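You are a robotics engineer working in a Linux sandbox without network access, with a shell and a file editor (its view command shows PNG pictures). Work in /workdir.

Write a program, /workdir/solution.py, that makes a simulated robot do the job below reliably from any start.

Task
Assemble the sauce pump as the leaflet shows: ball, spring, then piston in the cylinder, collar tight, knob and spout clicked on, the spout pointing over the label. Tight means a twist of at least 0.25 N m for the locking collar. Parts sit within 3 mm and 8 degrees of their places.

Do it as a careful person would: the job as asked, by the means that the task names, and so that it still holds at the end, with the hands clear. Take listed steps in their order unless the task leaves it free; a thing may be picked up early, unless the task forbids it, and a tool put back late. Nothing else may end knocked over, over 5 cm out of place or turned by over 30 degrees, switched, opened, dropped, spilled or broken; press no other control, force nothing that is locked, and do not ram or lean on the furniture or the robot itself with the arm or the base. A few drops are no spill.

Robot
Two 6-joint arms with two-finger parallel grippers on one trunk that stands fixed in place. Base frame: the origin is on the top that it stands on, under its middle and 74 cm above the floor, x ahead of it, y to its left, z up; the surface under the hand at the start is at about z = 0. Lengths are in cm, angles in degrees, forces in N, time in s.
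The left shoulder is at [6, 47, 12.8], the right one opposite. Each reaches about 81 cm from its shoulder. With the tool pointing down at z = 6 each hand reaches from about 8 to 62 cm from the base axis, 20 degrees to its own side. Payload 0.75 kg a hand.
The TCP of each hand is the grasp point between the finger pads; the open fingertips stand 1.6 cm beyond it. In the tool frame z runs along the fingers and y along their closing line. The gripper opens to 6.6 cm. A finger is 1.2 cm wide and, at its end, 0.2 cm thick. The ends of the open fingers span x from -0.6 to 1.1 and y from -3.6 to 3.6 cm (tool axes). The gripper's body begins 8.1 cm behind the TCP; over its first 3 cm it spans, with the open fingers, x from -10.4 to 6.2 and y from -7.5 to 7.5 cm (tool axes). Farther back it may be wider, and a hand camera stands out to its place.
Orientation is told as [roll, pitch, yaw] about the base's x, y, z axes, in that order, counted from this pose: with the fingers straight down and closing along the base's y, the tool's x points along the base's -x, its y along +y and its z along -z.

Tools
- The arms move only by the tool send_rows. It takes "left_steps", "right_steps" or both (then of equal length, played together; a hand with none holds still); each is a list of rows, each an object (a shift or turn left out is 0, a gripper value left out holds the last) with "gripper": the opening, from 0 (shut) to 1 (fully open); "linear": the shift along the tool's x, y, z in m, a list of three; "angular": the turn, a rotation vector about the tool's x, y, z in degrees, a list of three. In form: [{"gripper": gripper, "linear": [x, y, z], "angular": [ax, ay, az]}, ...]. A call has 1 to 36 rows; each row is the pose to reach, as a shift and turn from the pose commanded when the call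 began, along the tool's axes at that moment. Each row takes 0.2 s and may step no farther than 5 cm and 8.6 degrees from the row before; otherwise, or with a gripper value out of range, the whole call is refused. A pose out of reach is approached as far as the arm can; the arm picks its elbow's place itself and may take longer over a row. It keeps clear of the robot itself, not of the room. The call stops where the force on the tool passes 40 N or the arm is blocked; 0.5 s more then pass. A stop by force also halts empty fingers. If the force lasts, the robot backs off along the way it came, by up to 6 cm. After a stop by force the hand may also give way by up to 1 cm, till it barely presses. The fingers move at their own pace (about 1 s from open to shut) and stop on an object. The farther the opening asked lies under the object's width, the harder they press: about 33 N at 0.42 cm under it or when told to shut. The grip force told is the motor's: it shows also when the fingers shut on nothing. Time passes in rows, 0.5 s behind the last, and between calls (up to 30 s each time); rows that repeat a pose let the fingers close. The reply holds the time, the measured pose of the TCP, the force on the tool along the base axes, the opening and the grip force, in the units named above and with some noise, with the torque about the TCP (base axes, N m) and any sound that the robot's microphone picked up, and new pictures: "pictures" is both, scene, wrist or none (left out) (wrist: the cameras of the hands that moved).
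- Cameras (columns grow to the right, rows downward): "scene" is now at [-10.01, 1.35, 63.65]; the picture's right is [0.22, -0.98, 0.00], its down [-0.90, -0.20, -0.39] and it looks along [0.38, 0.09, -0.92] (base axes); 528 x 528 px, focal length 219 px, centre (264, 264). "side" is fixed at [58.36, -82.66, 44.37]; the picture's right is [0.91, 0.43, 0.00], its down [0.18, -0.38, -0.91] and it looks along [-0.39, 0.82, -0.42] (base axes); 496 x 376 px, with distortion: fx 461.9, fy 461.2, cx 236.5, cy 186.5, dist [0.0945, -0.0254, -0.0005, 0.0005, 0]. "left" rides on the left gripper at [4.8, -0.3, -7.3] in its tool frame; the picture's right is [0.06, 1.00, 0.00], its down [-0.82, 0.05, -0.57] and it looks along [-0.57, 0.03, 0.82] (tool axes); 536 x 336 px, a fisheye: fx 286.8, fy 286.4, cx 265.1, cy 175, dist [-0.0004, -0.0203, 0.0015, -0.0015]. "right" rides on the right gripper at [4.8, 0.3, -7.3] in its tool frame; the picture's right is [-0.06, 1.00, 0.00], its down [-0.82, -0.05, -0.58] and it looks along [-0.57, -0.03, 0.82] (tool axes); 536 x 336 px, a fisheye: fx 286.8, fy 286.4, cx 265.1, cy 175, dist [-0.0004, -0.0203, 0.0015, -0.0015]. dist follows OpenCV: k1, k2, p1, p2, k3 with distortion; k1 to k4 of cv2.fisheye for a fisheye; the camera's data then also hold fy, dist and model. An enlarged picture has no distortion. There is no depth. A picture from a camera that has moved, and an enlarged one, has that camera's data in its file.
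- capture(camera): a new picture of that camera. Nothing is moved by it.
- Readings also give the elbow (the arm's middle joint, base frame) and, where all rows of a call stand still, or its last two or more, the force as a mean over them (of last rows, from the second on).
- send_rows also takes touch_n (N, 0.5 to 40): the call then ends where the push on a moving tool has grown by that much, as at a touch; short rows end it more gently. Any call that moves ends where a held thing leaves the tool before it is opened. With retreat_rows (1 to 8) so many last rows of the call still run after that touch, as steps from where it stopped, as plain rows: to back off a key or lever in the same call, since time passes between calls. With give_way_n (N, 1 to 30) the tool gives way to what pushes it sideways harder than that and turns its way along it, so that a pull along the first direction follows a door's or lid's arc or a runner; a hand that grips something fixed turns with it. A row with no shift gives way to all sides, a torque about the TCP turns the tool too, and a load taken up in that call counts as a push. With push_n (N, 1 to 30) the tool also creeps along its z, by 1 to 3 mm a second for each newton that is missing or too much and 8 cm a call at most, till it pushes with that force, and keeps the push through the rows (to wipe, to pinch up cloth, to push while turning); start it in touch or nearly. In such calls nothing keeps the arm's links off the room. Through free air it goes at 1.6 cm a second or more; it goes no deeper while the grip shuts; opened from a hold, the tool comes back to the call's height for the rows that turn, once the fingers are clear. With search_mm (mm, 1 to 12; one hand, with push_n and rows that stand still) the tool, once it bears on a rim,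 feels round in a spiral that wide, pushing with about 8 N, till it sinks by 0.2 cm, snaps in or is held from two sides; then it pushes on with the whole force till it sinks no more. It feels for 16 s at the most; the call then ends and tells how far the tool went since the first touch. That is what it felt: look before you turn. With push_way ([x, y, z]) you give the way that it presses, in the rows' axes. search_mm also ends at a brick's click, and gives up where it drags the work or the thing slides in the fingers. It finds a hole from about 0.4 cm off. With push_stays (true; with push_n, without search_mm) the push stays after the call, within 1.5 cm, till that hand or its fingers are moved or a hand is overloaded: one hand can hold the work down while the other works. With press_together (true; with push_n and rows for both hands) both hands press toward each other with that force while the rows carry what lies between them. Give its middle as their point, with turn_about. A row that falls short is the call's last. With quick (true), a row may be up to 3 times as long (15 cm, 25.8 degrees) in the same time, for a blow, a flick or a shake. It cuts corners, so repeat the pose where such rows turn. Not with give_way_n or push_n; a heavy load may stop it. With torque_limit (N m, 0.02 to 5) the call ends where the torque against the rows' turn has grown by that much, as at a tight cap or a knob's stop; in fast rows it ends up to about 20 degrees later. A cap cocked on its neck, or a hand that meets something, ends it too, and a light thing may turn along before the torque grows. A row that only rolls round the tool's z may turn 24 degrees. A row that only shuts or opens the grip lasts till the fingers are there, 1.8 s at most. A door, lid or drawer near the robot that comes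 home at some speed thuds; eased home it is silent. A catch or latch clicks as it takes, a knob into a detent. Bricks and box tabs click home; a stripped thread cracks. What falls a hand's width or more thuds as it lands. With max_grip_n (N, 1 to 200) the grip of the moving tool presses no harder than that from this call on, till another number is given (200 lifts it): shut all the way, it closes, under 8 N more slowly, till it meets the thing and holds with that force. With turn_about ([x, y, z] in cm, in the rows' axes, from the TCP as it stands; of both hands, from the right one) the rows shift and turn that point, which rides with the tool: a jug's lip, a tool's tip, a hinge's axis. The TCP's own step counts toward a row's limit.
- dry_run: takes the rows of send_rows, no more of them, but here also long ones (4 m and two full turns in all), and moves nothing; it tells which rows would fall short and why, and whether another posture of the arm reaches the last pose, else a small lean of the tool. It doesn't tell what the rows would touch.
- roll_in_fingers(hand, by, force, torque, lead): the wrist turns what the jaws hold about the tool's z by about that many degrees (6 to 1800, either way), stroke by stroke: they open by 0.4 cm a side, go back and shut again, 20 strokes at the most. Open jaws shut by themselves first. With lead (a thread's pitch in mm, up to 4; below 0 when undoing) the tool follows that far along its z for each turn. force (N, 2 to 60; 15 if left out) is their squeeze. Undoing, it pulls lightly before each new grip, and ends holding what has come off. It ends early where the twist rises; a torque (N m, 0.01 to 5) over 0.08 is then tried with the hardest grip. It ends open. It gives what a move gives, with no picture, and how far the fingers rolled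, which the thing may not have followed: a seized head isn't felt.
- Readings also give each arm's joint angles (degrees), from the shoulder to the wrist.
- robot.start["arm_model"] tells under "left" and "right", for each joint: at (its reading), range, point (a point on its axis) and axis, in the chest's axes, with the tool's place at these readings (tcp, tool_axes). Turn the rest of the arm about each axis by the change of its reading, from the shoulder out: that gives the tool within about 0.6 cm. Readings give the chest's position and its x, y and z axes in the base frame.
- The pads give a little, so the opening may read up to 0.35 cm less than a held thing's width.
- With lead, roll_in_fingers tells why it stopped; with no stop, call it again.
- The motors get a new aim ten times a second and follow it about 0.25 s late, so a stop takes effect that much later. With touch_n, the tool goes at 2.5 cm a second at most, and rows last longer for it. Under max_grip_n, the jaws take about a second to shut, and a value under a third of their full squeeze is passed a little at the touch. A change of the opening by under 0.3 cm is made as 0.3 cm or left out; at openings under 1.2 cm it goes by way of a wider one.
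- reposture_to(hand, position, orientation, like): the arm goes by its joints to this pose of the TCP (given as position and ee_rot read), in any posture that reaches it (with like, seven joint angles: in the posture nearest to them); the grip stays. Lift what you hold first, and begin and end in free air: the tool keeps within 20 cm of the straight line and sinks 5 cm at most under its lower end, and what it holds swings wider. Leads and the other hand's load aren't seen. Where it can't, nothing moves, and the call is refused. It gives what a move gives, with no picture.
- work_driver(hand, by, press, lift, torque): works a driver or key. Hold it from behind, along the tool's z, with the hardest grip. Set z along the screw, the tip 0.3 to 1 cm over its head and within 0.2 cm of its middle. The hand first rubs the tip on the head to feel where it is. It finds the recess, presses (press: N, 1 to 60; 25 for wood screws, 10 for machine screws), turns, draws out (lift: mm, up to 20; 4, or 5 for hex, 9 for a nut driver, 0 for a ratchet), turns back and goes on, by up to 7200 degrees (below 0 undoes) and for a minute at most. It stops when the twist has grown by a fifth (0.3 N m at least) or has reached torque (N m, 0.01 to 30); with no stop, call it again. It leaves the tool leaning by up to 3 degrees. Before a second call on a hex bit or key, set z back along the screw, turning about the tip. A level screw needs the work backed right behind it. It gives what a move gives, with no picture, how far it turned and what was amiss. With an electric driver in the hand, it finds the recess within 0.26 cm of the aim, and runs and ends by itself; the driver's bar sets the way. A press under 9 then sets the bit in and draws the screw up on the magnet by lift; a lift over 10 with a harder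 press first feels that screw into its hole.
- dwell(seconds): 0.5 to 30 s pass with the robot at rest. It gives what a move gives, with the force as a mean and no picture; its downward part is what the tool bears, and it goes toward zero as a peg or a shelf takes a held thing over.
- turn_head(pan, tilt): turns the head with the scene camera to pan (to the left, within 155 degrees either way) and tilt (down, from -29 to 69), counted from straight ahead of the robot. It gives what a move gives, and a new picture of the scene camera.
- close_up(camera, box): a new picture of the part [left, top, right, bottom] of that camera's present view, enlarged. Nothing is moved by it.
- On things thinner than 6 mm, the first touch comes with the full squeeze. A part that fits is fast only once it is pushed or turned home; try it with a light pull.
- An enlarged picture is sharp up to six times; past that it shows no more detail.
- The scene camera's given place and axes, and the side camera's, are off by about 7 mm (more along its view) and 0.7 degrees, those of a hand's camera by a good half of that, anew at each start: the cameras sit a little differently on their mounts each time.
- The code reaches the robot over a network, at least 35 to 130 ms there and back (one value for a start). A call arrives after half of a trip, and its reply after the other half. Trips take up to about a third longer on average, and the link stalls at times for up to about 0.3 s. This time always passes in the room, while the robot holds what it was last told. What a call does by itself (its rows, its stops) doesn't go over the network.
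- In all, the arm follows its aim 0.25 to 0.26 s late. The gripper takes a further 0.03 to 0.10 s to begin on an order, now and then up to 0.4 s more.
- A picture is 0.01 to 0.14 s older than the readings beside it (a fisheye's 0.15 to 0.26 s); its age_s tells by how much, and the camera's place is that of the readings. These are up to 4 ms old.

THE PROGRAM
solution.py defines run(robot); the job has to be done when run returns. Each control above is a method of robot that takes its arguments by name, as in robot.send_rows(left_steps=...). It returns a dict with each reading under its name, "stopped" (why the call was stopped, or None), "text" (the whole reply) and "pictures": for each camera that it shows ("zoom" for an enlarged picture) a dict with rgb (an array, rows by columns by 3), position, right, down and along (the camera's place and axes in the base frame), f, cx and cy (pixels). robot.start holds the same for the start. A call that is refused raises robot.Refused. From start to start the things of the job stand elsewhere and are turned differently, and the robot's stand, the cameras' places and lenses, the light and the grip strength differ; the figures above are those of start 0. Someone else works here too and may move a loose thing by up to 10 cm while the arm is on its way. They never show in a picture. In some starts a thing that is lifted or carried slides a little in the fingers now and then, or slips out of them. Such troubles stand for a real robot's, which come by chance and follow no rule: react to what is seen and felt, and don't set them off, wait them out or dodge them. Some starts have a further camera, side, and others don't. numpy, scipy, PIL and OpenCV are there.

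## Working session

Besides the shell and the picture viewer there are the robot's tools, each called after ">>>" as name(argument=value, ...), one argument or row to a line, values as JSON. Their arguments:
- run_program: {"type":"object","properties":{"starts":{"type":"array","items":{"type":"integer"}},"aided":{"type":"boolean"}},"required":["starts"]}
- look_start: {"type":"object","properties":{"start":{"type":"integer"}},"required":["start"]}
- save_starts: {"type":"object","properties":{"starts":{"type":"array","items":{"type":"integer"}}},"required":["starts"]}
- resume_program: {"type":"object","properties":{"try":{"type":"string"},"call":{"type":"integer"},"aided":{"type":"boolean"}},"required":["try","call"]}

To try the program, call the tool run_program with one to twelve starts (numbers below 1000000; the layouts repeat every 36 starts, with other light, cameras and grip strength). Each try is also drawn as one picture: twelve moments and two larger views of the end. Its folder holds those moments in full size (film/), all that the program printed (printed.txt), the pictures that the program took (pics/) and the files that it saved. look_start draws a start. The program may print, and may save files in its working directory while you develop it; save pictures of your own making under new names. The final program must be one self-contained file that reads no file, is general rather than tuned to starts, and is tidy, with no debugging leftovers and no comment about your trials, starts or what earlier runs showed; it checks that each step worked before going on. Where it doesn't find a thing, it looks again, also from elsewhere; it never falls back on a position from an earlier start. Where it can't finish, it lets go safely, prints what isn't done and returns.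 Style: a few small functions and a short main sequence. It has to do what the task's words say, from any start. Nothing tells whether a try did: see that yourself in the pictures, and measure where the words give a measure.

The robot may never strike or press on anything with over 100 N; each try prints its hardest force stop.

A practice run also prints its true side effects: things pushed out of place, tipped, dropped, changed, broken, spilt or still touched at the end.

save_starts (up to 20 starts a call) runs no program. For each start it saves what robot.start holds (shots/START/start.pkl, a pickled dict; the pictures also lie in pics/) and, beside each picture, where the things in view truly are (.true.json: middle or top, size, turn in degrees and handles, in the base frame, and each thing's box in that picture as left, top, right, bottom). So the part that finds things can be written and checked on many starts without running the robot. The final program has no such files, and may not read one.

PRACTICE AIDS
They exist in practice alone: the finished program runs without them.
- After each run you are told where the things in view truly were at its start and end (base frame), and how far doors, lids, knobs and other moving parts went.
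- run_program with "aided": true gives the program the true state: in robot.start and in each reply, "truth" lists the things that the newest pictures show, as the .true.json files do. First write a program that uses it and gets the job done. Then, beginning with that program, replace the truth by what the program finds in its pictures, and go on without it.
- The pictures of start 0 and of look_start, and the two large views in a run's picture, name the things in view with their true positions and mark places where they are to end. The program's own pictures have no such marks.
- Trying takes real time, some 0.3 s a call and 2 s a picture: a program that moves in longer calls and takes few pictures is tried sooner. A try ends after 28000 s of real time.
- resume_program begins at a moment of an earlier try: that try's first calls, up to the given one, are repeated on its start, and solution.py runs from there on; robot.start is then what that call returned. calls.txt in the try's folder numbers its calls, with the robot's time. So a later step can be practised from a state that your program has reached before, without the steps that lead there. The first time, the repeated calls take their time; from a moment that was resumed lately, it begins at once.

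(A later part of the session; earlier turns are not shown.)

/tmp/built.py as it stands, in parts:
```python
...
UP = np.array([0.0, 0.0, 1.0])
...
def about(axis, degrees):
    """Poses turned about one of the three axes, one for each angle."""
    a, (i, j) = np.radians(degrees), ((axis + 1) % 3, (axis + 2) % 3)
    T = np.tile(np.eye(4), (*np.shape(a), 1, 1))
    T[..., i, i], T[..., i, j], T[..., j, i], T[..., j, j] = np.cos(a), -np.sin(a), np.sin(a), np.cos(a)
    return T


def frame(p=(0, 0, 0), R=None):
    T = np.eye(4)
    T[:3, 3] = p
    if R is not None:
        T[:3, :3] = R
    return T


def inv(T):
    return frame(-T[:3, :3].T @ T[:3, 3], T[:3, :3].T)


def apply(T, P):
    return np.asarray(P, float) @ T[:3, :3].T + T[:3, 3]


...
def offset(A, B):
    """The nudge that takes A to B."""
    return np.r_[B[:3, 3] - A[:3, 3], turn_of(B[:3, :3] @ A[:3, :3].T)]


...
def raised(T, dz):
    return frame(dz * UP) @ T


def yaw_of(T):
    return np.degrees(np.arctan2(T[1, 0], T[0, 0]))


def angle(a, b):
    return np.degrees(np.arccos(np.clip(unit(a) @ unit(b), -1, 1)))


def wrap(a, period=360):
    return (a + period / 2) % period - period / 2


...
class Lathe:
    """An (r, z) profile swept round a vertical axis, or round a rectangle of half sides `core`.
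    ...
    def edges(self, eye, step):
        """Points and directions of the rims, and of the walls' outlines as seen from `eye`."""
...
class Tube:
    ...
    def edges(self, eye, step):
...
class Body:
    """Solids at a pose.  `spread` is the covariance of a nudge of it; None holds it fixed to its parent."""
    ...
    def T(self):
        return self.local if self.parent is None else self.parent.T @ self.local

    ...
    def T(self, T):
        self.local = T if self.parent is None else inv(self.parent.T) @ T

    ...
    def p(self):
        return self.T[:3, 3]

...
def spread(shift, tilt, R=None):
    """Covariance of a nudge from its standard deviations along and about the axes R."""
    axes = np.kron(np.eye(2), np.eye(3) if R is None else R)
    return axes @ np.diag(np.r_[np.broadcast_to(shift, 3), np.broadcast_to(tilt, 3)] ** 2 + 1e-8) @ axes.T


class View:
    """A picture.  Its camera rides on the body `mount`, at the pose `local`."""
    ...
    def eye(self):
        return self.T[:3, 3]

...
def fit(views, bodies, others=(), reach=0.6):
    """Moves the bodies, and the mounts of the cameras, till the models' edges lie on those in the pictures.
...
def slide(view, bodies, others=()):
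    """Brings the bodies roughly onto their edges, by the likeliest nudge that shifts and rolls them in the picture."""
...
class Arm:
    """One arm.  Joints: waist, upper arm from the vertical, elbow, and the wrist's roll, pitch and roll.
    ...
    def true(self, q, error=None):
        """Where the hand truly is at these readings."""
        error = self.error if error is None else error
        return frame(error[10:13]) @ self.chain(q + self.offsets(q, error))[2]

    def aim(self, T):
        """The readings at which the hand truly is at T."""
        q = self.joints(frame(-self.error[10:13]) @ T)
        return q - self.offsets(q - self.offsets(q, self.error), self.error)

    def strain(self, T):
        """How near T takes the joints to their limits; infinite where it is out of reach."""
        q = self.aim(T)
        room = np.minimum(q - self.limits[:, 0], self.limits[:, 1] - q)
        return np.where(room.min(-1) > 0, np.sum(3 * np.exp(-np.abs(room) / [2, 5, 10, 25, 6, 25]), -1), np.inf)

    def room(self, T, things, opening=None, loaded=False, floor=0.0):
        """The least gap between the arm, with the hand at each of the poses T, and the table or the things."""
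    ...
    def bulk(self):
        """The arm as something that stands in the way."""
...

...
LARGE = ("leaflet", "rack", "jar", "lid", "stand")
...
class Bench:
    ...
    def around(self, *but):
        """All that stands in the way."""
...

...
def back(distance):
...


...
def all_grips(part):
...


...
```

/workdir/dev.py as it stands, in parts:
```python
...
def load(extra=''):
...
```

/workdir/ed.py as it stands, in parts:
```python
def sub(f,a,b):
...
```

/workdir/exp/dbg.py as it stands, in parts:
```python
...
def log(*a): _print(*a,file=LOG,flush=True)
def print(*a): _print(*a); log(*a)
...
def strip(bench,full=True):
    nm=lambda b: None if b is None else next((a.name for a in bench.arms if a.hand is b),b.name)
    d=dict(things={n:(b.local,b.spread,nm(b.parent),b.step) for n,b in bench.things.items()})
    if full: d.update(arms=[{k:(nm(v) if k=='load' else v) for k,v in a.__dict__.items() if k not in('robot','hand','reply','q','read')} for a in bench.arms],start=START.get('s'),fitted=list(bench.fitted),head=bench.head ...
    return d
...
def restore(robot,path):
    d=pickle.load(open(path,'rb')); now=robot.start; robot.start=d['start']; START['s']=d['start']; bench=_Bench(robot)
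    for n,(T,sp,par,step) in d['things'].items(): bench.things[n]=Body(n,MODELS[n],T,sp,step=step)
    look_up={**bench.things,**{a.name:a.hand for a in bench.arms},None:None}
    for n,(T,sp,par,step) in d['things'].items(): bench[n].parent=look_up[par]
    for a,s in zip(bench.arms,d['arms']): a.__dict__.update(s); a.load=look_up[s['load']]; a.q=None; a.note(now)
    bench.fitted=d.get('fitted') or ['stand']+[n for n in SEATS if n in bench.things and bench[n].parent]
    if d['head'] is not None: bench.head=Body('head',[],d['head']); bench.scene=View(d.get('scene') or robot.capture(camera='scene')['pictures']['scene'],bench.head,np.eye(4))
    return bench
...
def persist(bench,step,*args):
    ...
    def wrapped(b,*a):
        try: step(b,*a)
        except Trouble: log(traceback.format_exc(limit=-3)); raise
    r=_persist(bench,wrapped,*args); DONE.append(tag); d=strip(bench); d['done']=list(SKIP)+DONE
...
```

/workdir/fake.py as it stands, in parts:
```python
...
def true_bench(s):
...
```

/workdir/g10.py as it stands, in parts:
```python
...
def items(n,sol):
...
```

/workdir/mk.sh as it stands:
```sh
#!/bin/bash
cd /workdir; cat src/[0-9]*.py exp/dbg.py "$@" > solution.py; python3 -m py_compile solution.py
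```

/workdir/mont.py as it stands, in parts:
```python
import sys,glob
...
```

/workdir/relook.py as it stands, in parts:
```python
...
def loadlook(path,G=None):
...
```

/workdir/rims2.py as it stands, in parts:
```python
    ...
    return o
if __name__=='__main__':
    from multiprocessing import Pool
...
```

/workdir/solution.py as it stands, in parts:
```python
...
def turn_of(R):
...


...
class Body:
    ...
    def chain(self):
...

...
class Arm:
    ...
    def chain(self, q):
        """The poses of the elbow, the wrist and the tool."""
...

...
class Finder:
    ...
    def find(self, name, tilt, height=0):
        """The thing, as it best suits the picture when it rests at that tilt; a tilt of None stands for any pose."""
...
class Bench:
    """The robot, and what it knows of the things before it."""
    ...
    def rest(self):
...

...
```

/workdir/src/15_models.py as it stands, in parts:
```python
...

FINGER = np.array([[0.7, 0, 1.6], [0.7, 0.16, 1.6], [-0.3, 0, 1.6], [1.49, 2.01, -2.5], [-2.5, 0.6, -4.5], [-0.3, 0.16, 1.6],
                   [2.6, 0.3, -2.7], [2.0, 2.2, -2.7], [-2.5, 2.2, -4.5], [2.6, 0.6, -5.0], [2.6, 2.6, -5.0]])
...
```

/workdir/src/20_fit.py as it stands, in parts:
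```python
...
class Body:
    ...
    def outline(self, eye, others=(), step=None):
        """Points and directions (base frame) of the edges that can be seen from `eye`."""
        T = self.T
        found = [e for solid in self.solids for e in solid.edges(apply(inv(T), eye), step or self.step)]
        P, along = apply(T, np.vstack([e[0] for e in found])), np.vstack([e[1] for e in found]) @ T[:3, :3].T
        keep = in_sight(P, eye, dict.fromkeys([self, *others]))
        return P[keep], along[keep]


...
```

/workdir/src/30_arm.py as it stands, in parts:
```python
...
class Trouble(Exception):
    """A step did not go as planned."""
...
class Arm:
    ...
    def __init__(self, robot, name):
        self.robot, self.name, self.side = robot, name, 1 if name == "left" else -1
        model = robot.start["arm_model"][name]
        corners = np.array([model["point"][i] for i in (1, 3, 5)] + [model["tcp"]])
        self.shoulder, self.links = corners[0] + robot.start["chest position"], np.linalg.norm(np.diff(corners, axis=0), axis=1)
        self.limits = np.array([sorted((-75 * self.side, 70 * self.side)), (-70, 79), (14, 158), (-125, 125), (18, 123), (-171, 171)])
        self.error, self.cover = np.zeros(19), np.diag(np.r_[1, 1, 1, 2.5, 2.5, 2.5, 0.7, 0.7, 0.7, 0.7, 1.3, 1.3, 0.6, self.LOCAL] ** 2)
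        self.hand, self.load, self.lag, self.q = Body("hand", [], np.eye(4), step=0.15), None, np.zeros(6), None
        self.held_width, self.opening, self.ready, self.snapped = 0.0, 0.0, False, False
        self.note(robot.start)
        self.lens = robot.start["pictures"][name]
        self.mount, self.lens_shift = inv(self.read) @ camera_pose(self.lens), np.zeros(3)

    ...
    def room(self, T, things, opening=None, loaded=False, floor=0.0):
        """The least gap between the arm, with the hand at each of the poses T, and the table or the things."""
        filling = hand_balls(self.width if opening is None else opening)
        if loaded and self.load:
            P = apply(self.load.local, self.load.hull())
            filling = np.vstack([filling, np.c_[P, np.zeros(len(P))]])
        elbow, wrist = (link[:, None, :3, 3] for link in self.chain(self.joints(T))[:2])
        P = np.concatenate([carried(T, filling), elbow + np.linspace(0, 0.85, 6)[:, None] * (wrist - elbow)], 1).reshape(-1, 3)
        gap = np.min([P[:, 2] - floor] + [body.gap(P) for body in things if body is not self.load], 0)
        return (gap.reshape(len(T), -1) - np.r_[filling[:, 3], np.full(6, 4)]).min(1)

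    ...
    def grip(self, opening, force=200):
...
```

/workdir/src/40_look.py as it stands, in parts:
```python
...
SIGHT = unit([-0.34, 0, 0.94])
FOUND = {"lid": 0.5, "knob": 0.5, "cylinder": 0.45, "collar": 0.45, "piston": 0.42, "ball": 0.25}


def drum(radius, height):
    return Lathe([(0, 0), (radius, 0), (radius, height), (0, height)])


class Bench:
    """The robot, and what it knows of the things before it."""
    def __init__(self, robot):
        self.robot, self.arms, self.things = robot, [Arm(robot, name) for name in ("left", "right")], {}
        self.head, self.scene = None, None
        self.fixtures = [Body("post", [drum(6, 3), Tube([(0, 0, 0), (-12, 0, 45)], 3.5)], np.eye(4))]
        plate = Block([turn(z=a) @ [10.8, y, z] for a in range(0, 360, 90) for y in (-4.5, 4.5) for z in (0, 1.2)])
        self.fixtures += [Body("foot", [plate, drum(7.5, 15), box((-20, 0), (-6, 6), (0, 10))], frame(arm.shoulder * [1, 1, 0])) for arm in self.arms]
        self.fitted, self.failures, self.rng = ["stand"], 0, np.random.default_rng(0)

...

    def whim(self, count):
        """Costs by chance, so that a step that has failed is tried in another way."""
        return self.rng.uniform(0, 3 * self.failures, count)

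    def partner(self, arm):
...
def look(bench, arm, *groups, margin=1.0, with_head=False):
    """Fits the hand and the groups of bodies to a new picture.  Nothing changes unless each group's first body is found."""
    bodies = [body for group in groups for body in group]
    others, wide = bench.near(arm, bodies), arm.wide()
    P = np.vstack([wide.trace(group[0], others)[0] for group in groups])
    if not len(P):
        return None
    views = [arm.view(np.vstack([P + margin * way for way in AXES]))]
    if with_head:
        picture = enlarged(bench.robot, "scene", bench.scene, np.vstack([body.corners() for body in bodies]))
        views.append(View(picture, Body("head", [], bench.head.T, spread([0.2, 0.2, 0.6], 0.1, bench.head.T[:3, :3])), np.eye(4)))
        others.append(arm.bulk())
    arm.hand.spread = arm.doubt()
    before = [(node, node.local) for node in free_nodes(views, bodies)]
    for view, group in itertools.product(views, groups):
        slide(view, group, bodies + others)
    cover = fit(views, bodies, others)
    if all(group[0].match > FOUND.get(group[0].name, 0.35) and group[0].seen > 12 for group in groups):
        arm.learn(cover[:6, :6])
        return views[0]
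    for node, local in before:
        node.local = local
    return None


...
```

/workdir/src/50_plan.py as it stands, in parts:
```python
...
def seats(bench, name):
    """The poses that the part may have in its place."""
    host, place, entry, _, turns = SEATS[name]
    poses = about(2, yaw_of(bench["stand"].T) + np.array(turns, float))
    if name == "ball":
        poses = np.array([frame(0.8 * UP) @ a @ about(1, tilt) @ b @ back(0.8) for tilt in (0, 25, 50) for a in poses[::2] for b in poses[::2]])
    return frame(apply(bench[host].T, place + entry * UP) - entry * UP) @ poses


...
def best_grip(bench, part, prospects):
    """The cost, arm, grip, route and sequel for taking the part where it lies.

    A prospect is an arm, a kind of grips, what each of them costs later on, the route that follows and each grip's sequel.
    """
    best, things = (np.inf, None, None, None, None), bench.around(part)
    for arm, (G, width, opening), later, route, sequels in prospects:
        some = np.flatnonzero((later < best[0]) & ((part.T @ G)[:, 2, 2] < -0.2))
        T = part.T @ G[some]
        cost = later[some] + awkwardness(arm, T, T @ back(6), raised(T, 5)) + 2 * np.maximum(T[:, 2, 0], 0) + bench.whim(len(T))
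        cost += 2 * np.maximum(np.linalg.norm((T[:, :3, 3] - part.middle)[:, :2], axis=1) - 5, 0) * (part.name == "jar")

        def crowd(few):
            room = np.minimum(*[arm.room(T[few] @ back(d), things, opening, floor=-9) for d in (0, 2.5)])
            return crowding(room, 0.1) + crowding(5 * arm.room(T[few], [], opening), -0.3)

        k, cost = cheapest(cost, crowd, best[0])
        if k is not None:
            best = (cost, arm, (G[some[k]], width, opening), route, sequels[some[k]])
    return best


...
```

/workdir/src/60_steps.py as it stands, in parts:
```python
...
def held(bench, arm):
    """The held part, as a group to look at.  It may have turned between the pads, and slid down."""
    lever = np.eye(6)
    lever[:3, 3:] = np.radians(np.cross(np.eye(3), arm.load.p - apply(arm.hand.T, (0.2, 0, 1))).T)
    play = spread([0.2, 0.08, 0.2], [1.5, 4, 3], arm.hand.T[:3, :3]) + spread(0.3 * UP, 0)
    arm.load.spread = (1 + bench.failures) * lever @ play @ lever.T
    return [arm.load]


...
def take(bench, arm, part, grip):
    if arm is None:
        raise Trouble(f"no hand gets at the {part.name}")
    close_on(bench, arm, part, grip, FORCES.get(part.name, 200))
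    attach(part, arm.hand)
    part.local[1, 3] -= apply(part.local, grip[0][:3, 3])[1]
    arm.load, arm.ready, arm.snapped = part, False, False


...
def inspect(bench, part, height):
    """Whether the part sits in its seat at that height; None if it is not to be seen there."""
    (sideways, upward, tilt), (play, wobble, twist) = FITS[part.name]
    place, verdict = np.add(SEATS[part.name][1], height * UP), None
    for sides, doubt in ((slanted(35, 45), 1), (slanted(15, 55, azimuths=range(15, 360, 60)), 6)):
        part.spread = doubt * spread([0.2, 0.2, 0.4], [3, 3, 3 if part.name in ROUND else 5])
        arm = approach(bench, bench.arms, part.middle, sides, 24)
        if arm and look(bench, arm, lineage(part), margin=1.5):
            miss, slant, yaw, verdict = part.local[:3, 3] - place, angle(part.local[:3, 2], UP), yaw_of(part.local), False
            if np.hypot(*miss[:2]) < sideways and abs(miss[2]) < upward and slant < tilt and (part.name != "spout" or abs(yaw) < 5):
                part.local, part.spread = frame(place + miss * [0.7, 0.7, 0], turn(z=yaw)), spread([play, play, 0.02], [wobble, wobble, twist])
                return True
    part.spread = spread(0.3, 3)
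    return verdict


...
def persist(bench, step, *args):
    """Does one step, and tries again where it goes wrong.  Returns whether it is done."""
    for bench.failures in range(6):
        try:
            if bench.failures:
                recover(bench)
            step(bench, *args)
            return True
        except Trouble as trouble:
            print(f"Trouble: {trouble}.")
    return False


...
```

```bash
cd /workdir && cat > re2.py <<'EOF'
from relook import *
import glob,sys,collections
HALF=dict(stand=4.25,jar=4.3,lid=1.55,cylinder=5.4,ball=0.8,spring=2.4,piston=3.9,collar=1.4,knob=1.35)
def centre(b): return apply(b.T,(0,-2.9,3.25) if b.name=='spout' else (0,0,HALF.get(b.name,0)))
def replay(hp,var):
    view,groups,bodies,others,d=loadlook(hp.replace('head','look')); h=pickle.load(open(hp,'rb')); pic=dict(h['pic']); pic['rgb']=cv2.imdecode(pic['rgb'],1)
    part=next(b for b in bodies if b.parent is view.mount); hosts=[b for b in bodies if b is not part]
    hv=View(pic,Body('head',[],h['head'],spread([0.2,0.2,0.6],0.1,h['head'][:3,:3])),np.eye(4))
    a=Arm.__new__(Arm); a.hand=view.mount; a.q=h['q']; a.width=d['pre']['hands'][d['arm']][1]; a.shoulder=np.array([6,47 if d['arm']=='left' else -47,12.8]); a.links=LINKS
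    others=others+[a.bulk()]; views=[view,hv]; al=bodies+others
    if part.name=='ball' and var!='A': part.spread=part.spread*0.15
    if var=='A':
        for v,g in itertools.product(views,groups): slide(v,g,al)
    if var=='B':
        views=[view]
        for g in groups: slide(view,g,al)
    if var in 'CE':
        slide(hv,hosts,al)
        for g in groups: slide(view,g,al)
    if var=='D':
        for v,g in itertools.product(views[::-1],groups): slide(v,g,al)
    if var=='E': fit([view],bodies,others)
    fit(views,bodies,others)
    tr=d['truth']; e=(centre(part)-tr[part.name]['centre'])-(centre(hosts[0])-tr[hosts[0].name]['centre'])
    return part.name,len(groups),e,part.match,hosts[0].match,angle(part.T[:3,2],UP)-tr[part.name]['tilt']
d0=pickle.load(open('runs/041_start5/ck_get_ready.pkl','rb')); LINKS=d0['arms'][0]['links']
def job(x): return x,replay(*x)
if __name__=='__main__':
    from multiprocessing import Pool
    S=collections.defaultdict(list)
    for (f,v),(n,g,e,m,mh,t) in Pool(2).imap(job,[(f,v) for f in sorted(glob.glob(f'runs/{sys.argv[1]}_start*/head*.pkl')) for v in sys.argv[2]],8): S[n,3-g,v].append((*e,m,mh,t))
    for k in sorted(S):
        X=np.array(S[k]); r=np.hypot(X[:,0],X[:,1]); print(*k,len(X),f'xy {np.sqrt((r**2).mean()):.2f} max {r.max():.2f} z {X[:,2].mean():.2f}+-{X[:,2].std():.2f} t {np.abs(X[:,5]).max():.0f} m {X[:,3].min():.2f} host {X[:,4].min():.2f}')
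EOF
OMP_NUM_THREADS=1 timeout 570 python3 re2.py 041 ABCD
```

```text
ball 1 A 11 xy 0.21 max 0.44 z 0.05+-0.32 t 7 m 0.30 host 0.63
ball 1 B 11 xy 0.09 max 0.13 z 0.14+-0.25 t 7 m 0.73 host 0.61
ball 1 C 11 xy 0.10 max 0.15 z 0.11+-0.26 t 7 m 0.64 host 0.62
ball 1 D 11 xy 0.10 max 0.16 z 0.11+-0.26 t 7 m 0.64 host 0.62
ball 2 A 11 xy 0.25 max 0.62 z -0.06+-0.31 t 7 m 0.24 host 0.60
ball 2 B 11 xy 0.24 max 0.56 z -0.07+-0.30 t 7 m 0.31 host 0.63
ball 2 C 11 xy 0.25 max 0.62 z -0.09+-0.31 t 7 m 0.23 host 0.60
ball 2 D 11 xy 0.25 max 0.63 z -0.09+-0.31 t 7 m 0.24 host 0.60
collar 1 A 11 xy 0.16 max 0.35 z 0.25+-0.13 t 1 m 0.59 host 0.60
collar 1 B 11 xy 0.15 max 0.33 z 0.26+-0.14 t 1 m 0.64 host 0.61
collar 1 C 11 xy 0.14 max 0.27 z 0.26+-0.14 t 1 m 0.52 host 0.60
collar 1 D 11 xy 0.16 max 0.36 z 0.25+-0.13 t 1 m 0.61 host 0.60
collar 2 A 11 xy 0.09 max 0.16 z 0.07+-0.11 t 1 m 0.67 host 0.53
collar 2 B 11 xy 0.18 max 0.34 z 0.05+-0.11 t 1 m 0.65 host 0.00
collar 2 C 11 xy 0.09 max 0.16 z 0.07+-0.11 t 1 m 0.66 host 0.53
collar 2 D 11 xy 0.09 max 0.16 z 0.07+-0.11 t 1 m 0.67 host 0.53
cylinder 1 A 11 xy 0.17 max 0.30 z -0.00+-0.13 t 1 m 0.69 host 0.69
cylinder 1 B 11 xy 0.19 max 0.39 z 0.01+-0.14 t 1 m 0.70 host 0.61
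cylinder 1 C 11 xy 0.17 max 0.31 z 0.00+-0.14 t 1 m 0.69 host 0.69
cylinder 1 D 11 xy 0.17 max 0.31 z 0.00+-0.13 t 1 m 0.69 host 0.69
cylinder 2 A 11 xy 0.09 max 0.15 z -0.03+-0.05 t 1 m 0.63 host 0.68
cylinder 2 B 11 xy 0.12 max 0.25 z -0.06+-0.05 t 1 m 0.68 host 0.72
cylinder 2 C 11 xy 0.09 max 0.15 z -0.03+-0.05 t 1 m 0.63 host 0.68
cylinder 2 D 11 xy 0.09 max 0.15 z -0.03+-0.05 t 1 m 0.63 host 0.68
jar 1 A 12 xy 0.17 max 0.28 z -0.06+-0.15 t 1 m 0.53 host 0.56
jar 1 B 12 xy 0.36 max 0.65 z 0.02+-0.17 t 2 m 0.35 host 0.58
jar 1 C 12 xy 0.17 max 0.28 z -0.06+-0.15 t 1 m 0.53 host 0.56
jar 1 D 12 xy 0.21 max 0.47 z -0.02+-0.18 t 1 m 0.53 host 0.56
jar 2 A 12 xy 0.09 max 0.18 z 0.03+-0.07 t 1 m 0.53 host 0.46
jar 2 B 12 xy 0.22 max 0.34 z 0.10+-0.11 t 2 m 0.38 host 0.00
jar 2 C 12 xy 0.41 max 1.13 z -0.09+-0.30 t 1 m 0.32 host 0.43
jar 2 D 12 xy 0.09 max 0.17 z 0.03+-0.07 t 1 m 0.53 host 0.46
knob 1 A 11 xy 0.16 max 0.34 z 0.25+-0.18 t 2 m 0.70 host 0.48
knob 1 B 11 xy 0.15 max 0.29 z 0.25+-0.22 t 2 m 0.74 host 0.52
knob 1 C 11 xy 0.14 max 0.33 z 0.26+-0.21 t 2 m 0.52 host 0.49
knob 1 D 11 xy 0.14 max 0.33 z 0.26+-0.20 t 2 m 0.52 host 0.49
knob 2 A 11 xy 0.09 max 0.15 z 0.09+-0.09 t 1 m 0.72 host 0.39
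knob 2 B 11 xy 0.12 max 0.22 z 0.08+-0.09 t 1 m 0.75 host 0.00
knob 2 C 11 xy 0.09 max 0.15 z 0.09+-0.09 t 1 m 0.72 host 0.40
knob 2 D 11 xy 0.09 max 0.15 z 0.09+-0.09 t 1 m 0.72 host 0.40
lid 1 A 11 xy 0.18 max 0.34 z 0.26+-0.14 t 1 m 0.69 host 0.41
lid 1 B 11 xy 0.49 max 1.27 z 0.48+-0.29 t 1 m 0.65 host 0.38
lid 1 C 11 xy 0.44 max 1.31 z 0.27+-0.14 t 1 m 0.54 host 0.41
lid 1 D 11 xy 0.42 max 1.30 z 0.27+-0.15 t 1 m 0.53 host 0.41
lid 2 A 11 xy 0.19 max 0.36 z 0.24+-0.12 t 1 m 0.66 host 0.39
lid 2 B 11 xy 0.18 max 0.28 z 0.22+-0.11 t 1 m 0.62 host 0.00
lid 2 C 11 xy 0.19 max 0.36 z 0.24+-0.12 t 1 m 0.66 host 0.39
lid 2 D 11 xy 0.19 max 0.36 z 0.24+-0.12 t 1 m 0.66 host 0.39
piston 1 A 11 xy 0.16 max 0.22 z 0.08+-0.24 t 1 m 0.59 host 0.62
piston 1 B 11 xy 0.16 max 0.28 z 0.25+-0.25 t 1 m 0.67 host 0.59
piston 1 C 11 xy 0.16 max 0.22 z 0.08+-0.26 t 1 m 0.59 host 0.62
piston 1 D 11 xy 0.16 max 0.22 z 0.08+-0.26 t 1 m 0.59 host 0.62
piston 2 A 11 xy 0.14 max 0.21 z -0.06+-0.06 t 1 m 0.65 host 0.60
piston 2 B 11 xy 0.11 max 0.20 z 0.09+-0.08 t 1 m 0.70 host 0.59
piston 2 C 11 xy 0.14 max 0.21 z -0.06+-0.06 t 1 m 0.65 host 0.60
piston 2 D 11 xy 0.14 max 0.21 z -0.06+-0.06 t 1 m 0.65 host 0.60
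spout 1 A 2 xy 0.14 max 0.20 z 0.08+-0.07 t 1 m 0.64 host 0.77
spout 1 B 2 xy 0.12 max 0.16 z 0.11+-0.13 t 1 m 0.65 host 0.79
spout 1 C 2 xy 0.14 max 0.20 z 0.07+-0.08 t 1 m 0.64 host 0.77
spout 1 D 2 xy 0.14 max 0.20 z 0.08+-0.07 t 1 m 0.64 host 0.77
spout 2 A 2 xy 0.07 max 0.08 z -0.04+-0.05 t 1 m 0.54 host 0.75
spout 2 B 2 xy 0.39 max 0.54 z -0.14+-0.17 t 1 m 0.60 host 0.43
spout 2 C 2 xy 0.29 max 0.40 z 0.00+-0.00 t 1 m 0.54 host 0.67
spout 2 D 2 xy 0.29 max 0.40 z 0.00+-0.00 t 1 m 0.54 host 0.67
spring 1 A 17 xy 0.88 max 1.97 z -0.67+-0.84 t 11 m 0.30 host 0.38
spring 1 B 17 xy 0.25 max 0.88 z -0.03+-0.13 t 4 m 0.32 host 0.49
spring 1 C 17 xy 0.18 max 0.64 z -0.02+-0.13 t 5 m 0.40 host 0.52
spring 1 D 17 xy 0.48 max 1.30 z -0.89+-0.98 t 13 m 0.28 host 0.42
spring 2 A 11 xy 0.19 max 0.47 z -0.50+-0.84 t 5 m 0.42 host 0.61
spring 2 B 11 xy 0.25 max 0.48 z -0.53+-0.96 t 5 m 0.32 host 0.28
spring 2 C 11 xy 0.21 max 0.60 z -0.51+-0.96 t 7 m 0.42 host 0.61
spring 2 D 11 xy 0.22 max 0.59 z -0.56+-0.95 t 7 m 0.42 host 0.61
```

```bash
cd /workdir && cat > /tmp/e.py <<'EOF'
from ed import sub
sub('src/40_look.py','''        slide(view, group, bodies + others)
    cover''','''        if view is views[0] or group[-1].name in LARGE:
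            slide(view, group, bodies + others)
    cover''')
sub('src/40_look.py','"piston": 0.42, "ball": 0.25}','"piston": 0.42, "spring": 0.27, "ball": 0.2}')
sub('src/60_steps.py','''    arm.load.spread = (1 + bench.failures) * lever @ play @ lever.T''','''    arm.load.spread = (0.15 if arm.load.name == "ball" else 1 + bench.failures) * lever @ play @ lever.T''')
# bodies without edges
sub('src/20_fit.py','''        found = [e for solid in self.solids for e in solid.edges(apply(inv(T), eye), step or self.step)]
''','''        found = [np.zeros((2, 0, 3))] + [e for solid in self.solids for e in solid.edges(apply(inv(T), eye), step or self.step)]
''')
# own base
sub('src/40_look.py','''def drum(radius, height):
    return Lathe([(0, 0), (radius, 0), (radius, height), (0, height)])


''','')
sub('src/15_models.py','''FINGER = np''','''def drum(radius, height):
    return Lathe([(0, 0), (radius, 0), (radius, height), (0, height)])


FINGER = np''')
sub('src/30_arm.py','sorted((-75 * self.side, 70 * self.side)), (-70, 79)','sorted((-75 * self.side, 63 * self.side)), (-46, 79)')
sub('src/30_arm.py','''        self.error, self.cover = np.zeros(19)''','''        self.base = Body("base", [drum(11, 11.5)], frame(self.shoulder * [1, 1, 0]))
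        self.error, self.cover = np.zeros(19)''')
sub('src/30_arm.py','''for body in things if body is not self.load], 0)''','''for body in (*things, self.base) if body is not self.load], 0)''')
sub('src/30_arm.py','''and the table or the things."""''','''and the table, its own base or the things."""''')
# failed grips
sub('src/40_look.py','''    def whim(self, count):
        """Costs by chance, so that a step that has failed is tried in another way."""
        return self.rng.uniform(0, 3 * self.failures, count)
''','''    def wariness(self, T):
        """The cost of the hand's poses T for being like those that have been tried in vain in this step."""
        return sum(7 * ((np.linalg.norm(T[:, :3, 3] - P[:3, 3], axis=1) < 5) & (np.sum(T[:, :3, :3] * P[:3, :3], (1, 2)) > 2.7)) for P in self.tried)
''')
sub('src/40_look.py','self.fitted, self.failures, self.rng = ["stand"], 0, np.random.default_rng(0)','self.fitted, self.failures, self.tried = ["stand"], 0, []')
sub('src/50_plan.py','bench.whim(len(T))','bench.wariness(T)')
sub('src/60_steps.py','''        raise Trouble(f"no hand gets at the {part.name}")
    close_on''','''        raise Trouble(f"no hand gets at the {part.name}")
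    bench.tried.append(part.T @ grip[0])
    close_on''')
sub('src/60_steps.py','''    for bench.failures in range(6):
        try:''','''    bench.tried = []
    for bench.failures in range(6):
        try:''')
sub('src/60_steps.py','''        except Trouble as trouble:''','''        except (Trouble, ValueError, LookupError) as trouble:''')
sub('exp/dbg.py',"except Trouble: log(","except Exception: log(")
sub('exp/dbg.py',"if k not in('robot','hand','reply','q','read')","if k not in('robot','hand','reply','q','read','base','limits')")
sub('exp/dbg.py',"a.__dict__.update(s); a.load","a.__dict__.update({k:v for k,v in s.items() if k!='limits'}); a.load")
# spout direction
sub('src/50_plan.py','''    poses = about(2, yaw_of(bench["stand"].T) + np.array(turns, float))
''','''    yaw = yaw_of(bench["stand"].T)
    poses = about(2, yaw + np.array(turns, float) + (wrap(yaw_of(bench[host].T) - yaw) / 2 if name == "spout" else 0))
''')
sub('src/60_steps.py','''            if np.hypot(*miss[:2]) < sideways and abs(miss[2]) < upward and slant < tilt and (part.name != "spout" or abs(yaw) < 5):
''','''            askew = part.name == "spout" and abs(offset(seats(bench, "spout")[0], part.T)[5]) > 4.5
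            if np.hypot(*miss[:2]) < sideways and abs(miss[2]) < upward and slant < tilt and not askew:
''')
sub('re2.py','''    if var=='E':''','''    if var=='F':
        for v,g in itertools.product(views,groups):
            if v is view or g[-1].name in LARGE: slide(v,g,al)
    if var=='E':''')
EOF
PYTHONPATH=/workdir python3 /tmp/e.py; ./mk.sh; export OMP_NUM_THREADS=1; python3 re2.py 041 F | grep " 1 F"; python3 feas.py | cut -c1-200
```

```text
ball 1 F 11 xy 0.10 max 0.15 z 0.11+-0.26 t 7 m 0.64 host 0.62
collar 1 F 11 xy 0.15 max 0.27 z 0.26+-0.14 t 1 m 0.52 host 0.60
cylinder 1 F 11 xy 0.17 max 0.31 z -0.00+-0.14 t 1 m 0.69 host 0.69
jar 1 F 12 xy 0.17 max 0.28 z -0.06+-0.15 t 1 m 0.53 host 0.56
knob 1 F 11 xy 0.16 max 0.34 z 0.25+-0.18 t 2 m 0.70 host 0.48
lid 1 F 11 xy 0.18 max 0.34 z 0.26+-0.14 t 1 m 0.69 host 0.41
piston 1 F 11 xy 0.16 max 0.22 z 0.09+-0.25 t 1 m 0.58 host 0.62
spout 1 F 2 xy 0.14 max 0.20 z 0.08+-0.08 t 1 m 0.64 host 0.77
spring 1 F 17 xy 0.21 max 0.80 z 0.01+-0.18 t 3 m 0.40 host 0.57
{'jar': [22, 22, 22, 22], 'lid': [312], 'cylinder': [456, 336], 'ball': [360], 'spring': [456, 432], 'piston': [456, 432], 'collar': [360, 432], 'knob': [360, 432], 'spout': [10, 508, 162, 272, 255, 1
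 0 st[ 37. -12.] shift[0. 0.]  | spo r30w2t3t>l12w2t13h>(0,0) 9s
 1 st[29. -4.] shift[0. 0.]  | spo r17w2t23h>(0,0) 4s
 2 st[19. -5.] shift[6. 0.]  | spo r19w1t8h>(0,0) 4s
 3 st[27. -7.] shift[0. 0.]  | spo r31w1t22t>l12w2t13h>(0,0) 10s
 4 st[ 12. -26.] shift[ 3. -1.]  | spo r30w2t3t>l12w2t13h>(0,0) 9s
 5 st[22.  5.] shift[0. 0.]  | spo r19w1t47h>(0,0) 4s
 6 st[23. 10.] shift[0. 0.]  | spo r14w2t13h>(0,0) 4s
 7 st[20. -3.] shift[0. 0.]  | spo r19w2t17h>(0,0) 4s
 8 st[ 19. -10.] shift[0. 0.]  | 4s
 9 st[22. -1.] shift[0. 0.]  | spo r12w2t3h>(0,0) 5s
10 st[ 17. -20.] shift[0. 0.]  | jar r11w0t40s> lid l11w4t50s> spo l14w2t13h>(0,0) 4s
11 st[30. -7.] shift[0. 0.]  | spo r36w1t7t>l12w2t13h>(0,0) 10s
12 st[19. -4.] shift[0. 0.]  | spo r14w2t13h>(1,0) 4s
13 st[15.  1.] shift[7. 4.]  | spo r14w2t7h>(1,0) 5s
14 st[18. -8.] shift[0. 0.]  | spo r30w2t3t>l12w2t13h>(0,0) 9s
15 st[18. -1.] shift[3. 0.]  | spo r18w1t8h>(0,0) 5s
16 st[ 37. -11.] shift[0. 0.]  | spo r36w1t10t>l12w2t3h>(0,0) 10s
17 st[35. -9.] shift[0. 0.]  | spo r41w1t41t>l12w2t3h>(0,0) 10s
18 st[15.  1.] shift[ 4. 12.] [lid 1] | spo r13w2t3h>(1,0) 5s
19 st[48.  2.] shift[-10.   8.] [knob 2] | spo r13w2t3h>(0,0) 5s
20 st[25. -6.] shift[0. 0.]  | spo r19w1t7h>(0,0) 4s
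21 st[21. 31.] shift[  3. -16.] [jar 0] | spo r15w1t8h>(0,0) 4s
22 st[24. 12.] shift[0. 0.]  | spo r19w1t8h>(0,0) 4s
23 st[29.  9.] shift[0. 0.]  | spo r14w2t13h>(0,0) 4s
24 st[20. -3.] shift[0. 0.]  | spo r12w2t3h>(0,0) 4s
25 st[22.  8.] shift[0. 0.]  | spo r16w2t3h>(1,0) 4s
26 st[27. 12.] shift[0. 0.]  | spo r17w1t7h>(0,0) 4s
27 st[19. 26.] shift[ 3. -8.]  | spo r12w2t3h>(0,0) 4s
28 st[35. 10.] shift[0. 0.]  | spo r14w2t13h>(0,0) 4s
29 st[24. -0.] shift[0. 0.]  | spo STUCK 11s
30 st[24. -2.] shift[0. 0.]  | spo r16w2t3h>(0,0) 4s
31 st[17. -7.] shift[6. 1.]  | spo r32w1t22t>l12w2t13h>(0,0) 10s
32 st[22. -7.] shift[0. 0.]  | spo r17w2t3h>(0,0) 4s
33 st[ 36. -12.] shift[0. 0.]  | spo r31w2t3t>l12w2t13h>(0,0) 9s
34 st[23.  2.] shift[0. 0.]  | spo r13w2t13h>(0,0) 4s
35 st[42.  9.] shift[-3.  3.]  | spo r14w2t13h>(0,0) 4s
```

```bash
cd /workdir && ls shots/29 shots/29/pics; python3 -c "
import json
for t in json.load(open('shots/29/pics/000_scene.true.json')) if isinstance(json.load(open('shots/29/pics/000_scene.true.json')),list) else json.load(open('shots/29/pics/000_scene.true.json'))['things']: print(t['name'],t.get('centre'),t.get('yaw'),t.get('tilt'))
"; cat fake.py; ls runs | grep start29; python3 mont.py 2 1.2 shots/29/pics/000_scene.png shots/29/pics/000_right.png
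```

```text
shots/29:
pics
start.pkl

shots/29/pics:
000_left.json
000_left.png
000_left.true.json
000_right.json
000_right.png
000_right.true.json
000_scene.json
000_scene.png
000_scene.true.json
000_side.json
000_side.png
000_side.true.json
sauce pump stand [24.2, -0.1, 4.3] 92.0 0
sauce jar [25.3, 12.4, 4.3] -93.0 0
pump lid [15.6, 27.0, 1.6] -90.0 0
pump cylinder [5.6, -19.0, 5.4] -137.0 0
valve ball [23.5, -23.0, 2.8] -90.0 0
pump spring [32.7, -16.9, 2.4] 180.0 0
pump piston [11.2, 1.7, 3.9] -39.0 0
locking collar [36.0, 30.5, 1.4] 99.0 0
plunger knob [1.8, 30.6, 1.4] 148.0 0
pump spout [1.0, -13.0, 0.9] 73.0 97
leaflet [49.1, -27.5, 13.3] -85.0 0
# offline stand-in for the robot: serves a saved mosaic, for testing survey() and the planners
from dev import *
import dev, tr, time
HALF=dict(stand=4.25,jar=4.3,lid=1.55,cylinder=5.4,ball=0.8,spring=2.4,piston=3.9,collar=1.4,knob=1.35,leaflet=13.2)
class Fake:
    Refused=RuntimeError
    def __init__(s,start,d=None): s.start=pickle.load(open(f'/workdir/shots/{start%36}/start.pkl','rb')); s.d=d; s.k=0
    def dec(s,p): return dict(p,rgb=cv2.imdecode(p['rgb'],1))
    def turn_head(s,**k): return dict(pictures=dict(scene=s.dec(s.d['scene'])))
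    def close_up(s,**k): s.k+=1; return dict(pictures=dict(zoom=s.dec(s.d['tiles'][(s.k-1)%8])))
def parked(start,d=None):
    b=Bench(Fake(start,d))
    for a in b.arms: a.place(a.chain(np.array([25.0*a.side,-10,95,0,95,0]))[2])
    return b
def truths(s): return {NAMES[k]:t for k,t in tr.truth(s%36).items() if k in NAMES}
def true_bench(s):
    b=parked(s); odd=pickle.load(open('/workdir/odd.pkl','rb')) if os.path.exists('/workdir/odd.pkl') else {}
    for n,t in truths(s).items():
        c=np.array(t['centre'],float)
        if n=='spout': R=turn(z=t['yaw']+180)@turn(y=-t['tilt']); T=frame(c-R@[0,-2.9,3.25],R); T=odd.get(s%36,raised(T,-apply(T,thing(n).hull())[:,2].min()))
        else: T=frame(c*[1,1,0]+(2*UP if n=='ball' else 0),turn(z=t['yaw']))
        b.things[n]=thing(n,T)
        if n=='ball': b.things['rack']=thing('rack',frame(c*[1,1,0]+[0,0.5,0],turn(z=-90)))
    return b
```

View /workdir/v.png

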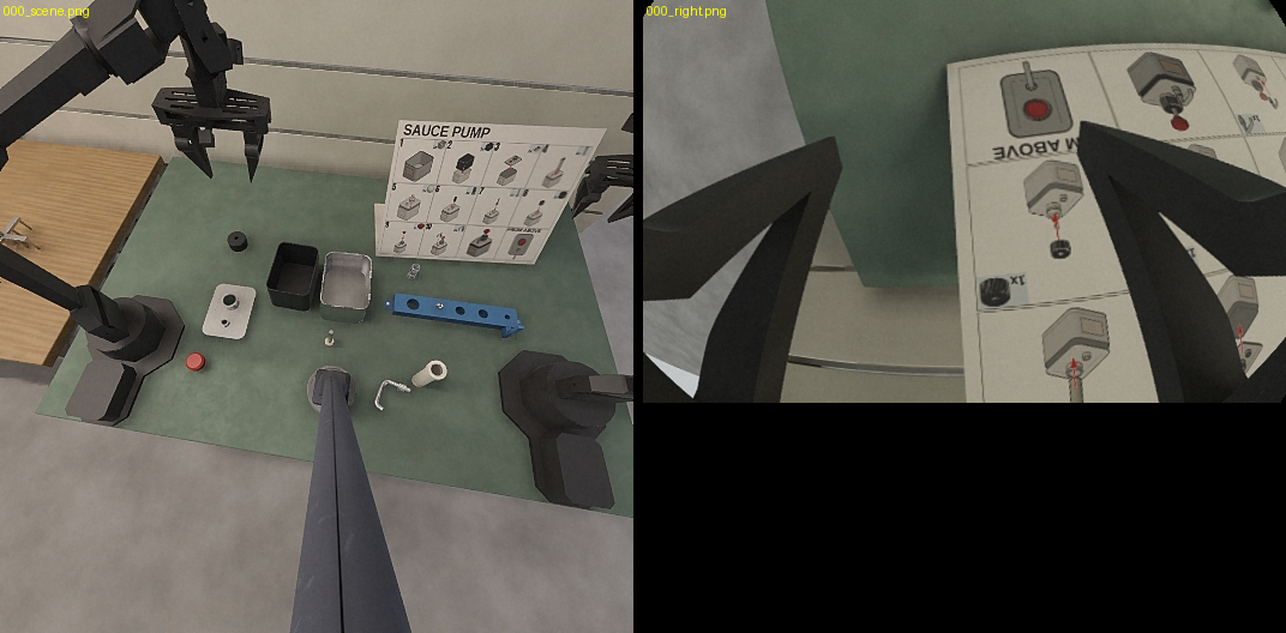

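```bash
cd /workdir && cat > /tmp/t.py <<'EOF'
from fake import *
b=true_bench(29); p=b['spout']
for n in ('cylinder','piston','spring','ball'): del b.things[n]
print(apply(p.T,[(0,0,0),(0,0,5.9),(0,-6,5.9)]))
print(b.robot.start['arm_model']['right']['range'])
for arm in b.arms[1:]:
  for G,w,o in all_grips(p):
    T=p.T@G; ok=T[:,2,2]<-0.2; s=arm.strain(T); s6=arm.strain(T@back(6)); s5=arm.strain(raised(T,5)); r=arm.room(T,b.around(p),o,floor=-9); f=arm.room(T,[],o)
    print(w,len(G),ok.sum(),np.isfinite(s[ok]).sum(),np.isfinite((s+s6+s5)[ok]).sum(),(np.isfinite(s+s6+s5)&ok&(r>0.1)).sum(),(np.isfinite(s+s6+s5)&ok&(r>0.1)&(f>-0.06)).sum())
    m=ok&(r>0.1)&(f>-0.06); q=arm.aim(T[m]); 
    for k in np.argsort(q[:,0])[:3]: print('     ',q[k].round(),r[m][k].round(1),f[m][k].round(2),T[m][k][:3,2].round(2),T[m][k][2,1].round(2))
EOF
PYTHONPATH=/workdir python3 /tmp/t.py
```

```text
Traceback (most recent call last):
  File "/tmp/t.py", line 1, in <module>
    from fake import *
  File "/workdir/fake.py", line 2, in <module>
    from dev import *
  File "/workdir/dev.py", line 6, in <module>
    globals().update({k:v for k,v in load().items() if not k.startswith('__')})
                                     ~~~~^^
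  File "/workdir/dev.py", line 5, in load
    g={}; exec(compile(src,'/tmp/built.py','exec'),g); return g
          ~~~~^^^^^^^^^^^^^^^^^^^^^^^^^^^^^^^^^^^^^^^
  File "/tmp/built.py", line 8, in <module>
    import cv2
ModuleNotFoundError: No module named 'cv2'
```

```bash
cd /workdir && cp /tmp/t.py t_.py && python3 t_.py
```

```text
[[  2.83 -16.93   1.27]
 [  4.54 -11.33   0.55]
 [ -1.2   -9.58   0.55]]
[[-175.0, 175.0], [-104.0, 70.0], [0.0, 0.0], [2.0, 178.0], [-175.0, 175.0], [-105.0, 126.0], [-175.0, 175.0]]
1.06 10 0 0 0 0 0
1.88 508 216 50 50 30 0
      [83. 41. 89. 19. 87. -1.] 0.6 -0.05 [-0.39 -0.51 -0.77] 0.26
      [ 83.  40.  89.  19.  87. 179.] 2.9 -0.05 [-0.39 -0.51 -0.77] -0.26
      [ 83.  47.  82.  19.  97. 179.] 1.9 -0.06 [-0.4  -0.64 -0.66] -0.26
1.06 162 63 26 26 8 0
      [ 82.  43.  84.  18.  89. 180.] 2.3 -0.0 [-0.39 -0.51 -0.77] -0.26
      [82. 44. 83. 18. 89. -0.] 0.8 -0.0 [-0.39 -0.51 -0.77] 0.26
      [82. 33. 95. 19. 73. -1.] 3.1 0.06 [-0.35 -0.28 -0.89] 0.26
1.06 272 101 9 9 1 0
      [ 86.  27. 102.  20.  55.  92.] 1.7 -0.0 [-0.28 -0.04 -0.96] -0.12
      [ 87.  27. 102.  20.  56. -87.] 1.8 -0.0 [-0.28 -0.04 -0.96] 0.12
      [ 88.  20. 114.  21.  36.  88.] 2.6 -0.02 [-0.21  0.2  -0.96] 0.14
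1.06 255 93 14 14 4 0
      [ 89.  28. 101.  20.  55.  94.] 1.0 -0.0 [-0.28 -0.04 -0.96] -0.12
      [ 91.  20. 113.  20.  36.  92.] 1.9 -0.02 [-0.21  0.2  -0.96] 0.14
      [ 92.  20. 113.  20.  36. -87.] 2.0 -0.02 [-0.21  0.2  -0.96] -0.14
1.06 18 9 0 0 0 0
      [ 75.  29. 107.  43.  58.  66.] 2.4 0.05 [-0.58  0.07 -0.81] -0.12
```

```bash
cd /workdir && cat > exp/dry2.py <<'EOF'
def run(robot):
    import re
    bench=Bench(robot); bench.rest()
    for arm in bench.arms[1:]:
      for q2,q3 in ((-20,125),(0,110),(20,100),(30,100),(40,85),(55,60),(70,30)):
        rows=[inv(arm.read)@arm.chain(np.array([w,q2,q3,0,70,arm.q[5]]))[2] for w in np.r_[np.linspace(arm.q[0],68,6),np.arange(70,112,2)]]
        r=robot.dry_run(right_steps=[{"linear":(T[:3,3]/100).tolist(),"angular":turn_of(T[:3,:3]).tolist()} for T in rows])
        t=r['text']; k=re.search(r'row (\d+)',t); print(q2,q3,k and 70+2*(int(k[1])-7),t[t.find('('):][:230])
EOF
cat src/[0-9]*.py exp/dry2.py > solution.py
```

```text
(no output)
```

>>> run_program(
  starts=[29],
  aided=true,
)

```text
start 29: the program ran to its end; ended at 14 s after 12 calls; force stops 0; side effects: none; picture: runs/043_start29/film.png
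truly, at the start (base frame, cm): sauce pump stand middle [24.2, -0.1, 4.3], turned 92.0 degrees; sauce jar middle [25.3, 12.4, 4.3], turned -93.0 degrees; pump lid middle [15.6, 27.0, 1.6], turned -90.0 degrees; pump cylinder middle [5.6, -19.0, 5.4], turned -137.0 degrees; valve ball middle [23.5, -23.0, 2.8], turned -90.0 degrees; pump spring middle [32.7, -16.9, 2.4], turned 180.0 degrees; pump piston middle [11.2, 1.7, 3.9], turned -39.0 degrees; locking collar middle [36.0, 30.5, 1.4], turned 99.0 degrees; plunger knob middle [1.8, 30.6, 1.4], turned 148.0 degrees; pump spout middle [1.0, -13.0, 0.9], turned 73.0 degrees; leaflet middle [49.1, -27.5, 13.3], turned -85.0 degrees
truly, at the end (base frame, cm): sauce pump stand middle [24.2, -0.1, 4.3], turned 92.0 degrees; sauce jar middle [25.3, 12.4, 4.3], turned -93.0 degrees; pump lid middle [15.6, 27.0, 1.6], turned -90.0 degrees; pump cylinder middle [5.6, -19.0, 5.4], turned -137.0 degrees; valve ball middle [23.5, -23.0, 2.8], turned -90.0 degrees; pump spring middle [32.7, -16.9, 2.4], turned 180.0 degrees; pump piston middle [11.2, 1.7, 3.9], turned -39.0 degrees; locking collar middle [36.0, 30.5, 1.4], turned 99.0 degrees; plunger knob middle [1.8, 30.6, 1.4], turned 148.0 degrees; pump spout middle [1.0, -13.0, 0.9], turned 73.0 degrees; tined rotor middle [26.0, 90.5, 6.1], turned -90.0 degrees; leaflet middle [49.1, -27.5, 13.3], turned -85.0 degrees
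-20 125 78 (row 11: the arm would meet the robot's body; short by 1.1 cm and 3.0 degrees; no clear posture reaches the last pose from here)
0 110 78 (row 11: the arm would meet the robot's body; short by 1.2 cm and 2.0 degrees; no clear posture reaches the last pose from here)
20 100 78 (row 11: the arm would meet the robot's body; short by 1.0 cm and 2.0 degrees; no clear posture reaches the last pose from here)
30 100 78 (row 11: the arm would meet the robot's body; short by 0.8 cm and 1.0 degrees; no clear posture reaches the last pose from here)
40 85 78 (row 11: the arm would meet the robot's body; short by 0.8 cm and 1.0 degrees; no clear posture reaches the last pose from here)
55 60 78 (row 11: the arm would meet the robot's body; short by 1.1 cm and 1.0 degrees; no clear posture reaches the last pose from here)
70 30 78 (row 11: the arm would meet the robot's body; short by 1.2 cm and 1.0 degrees; no clear posture reaches the last pose from here)
```

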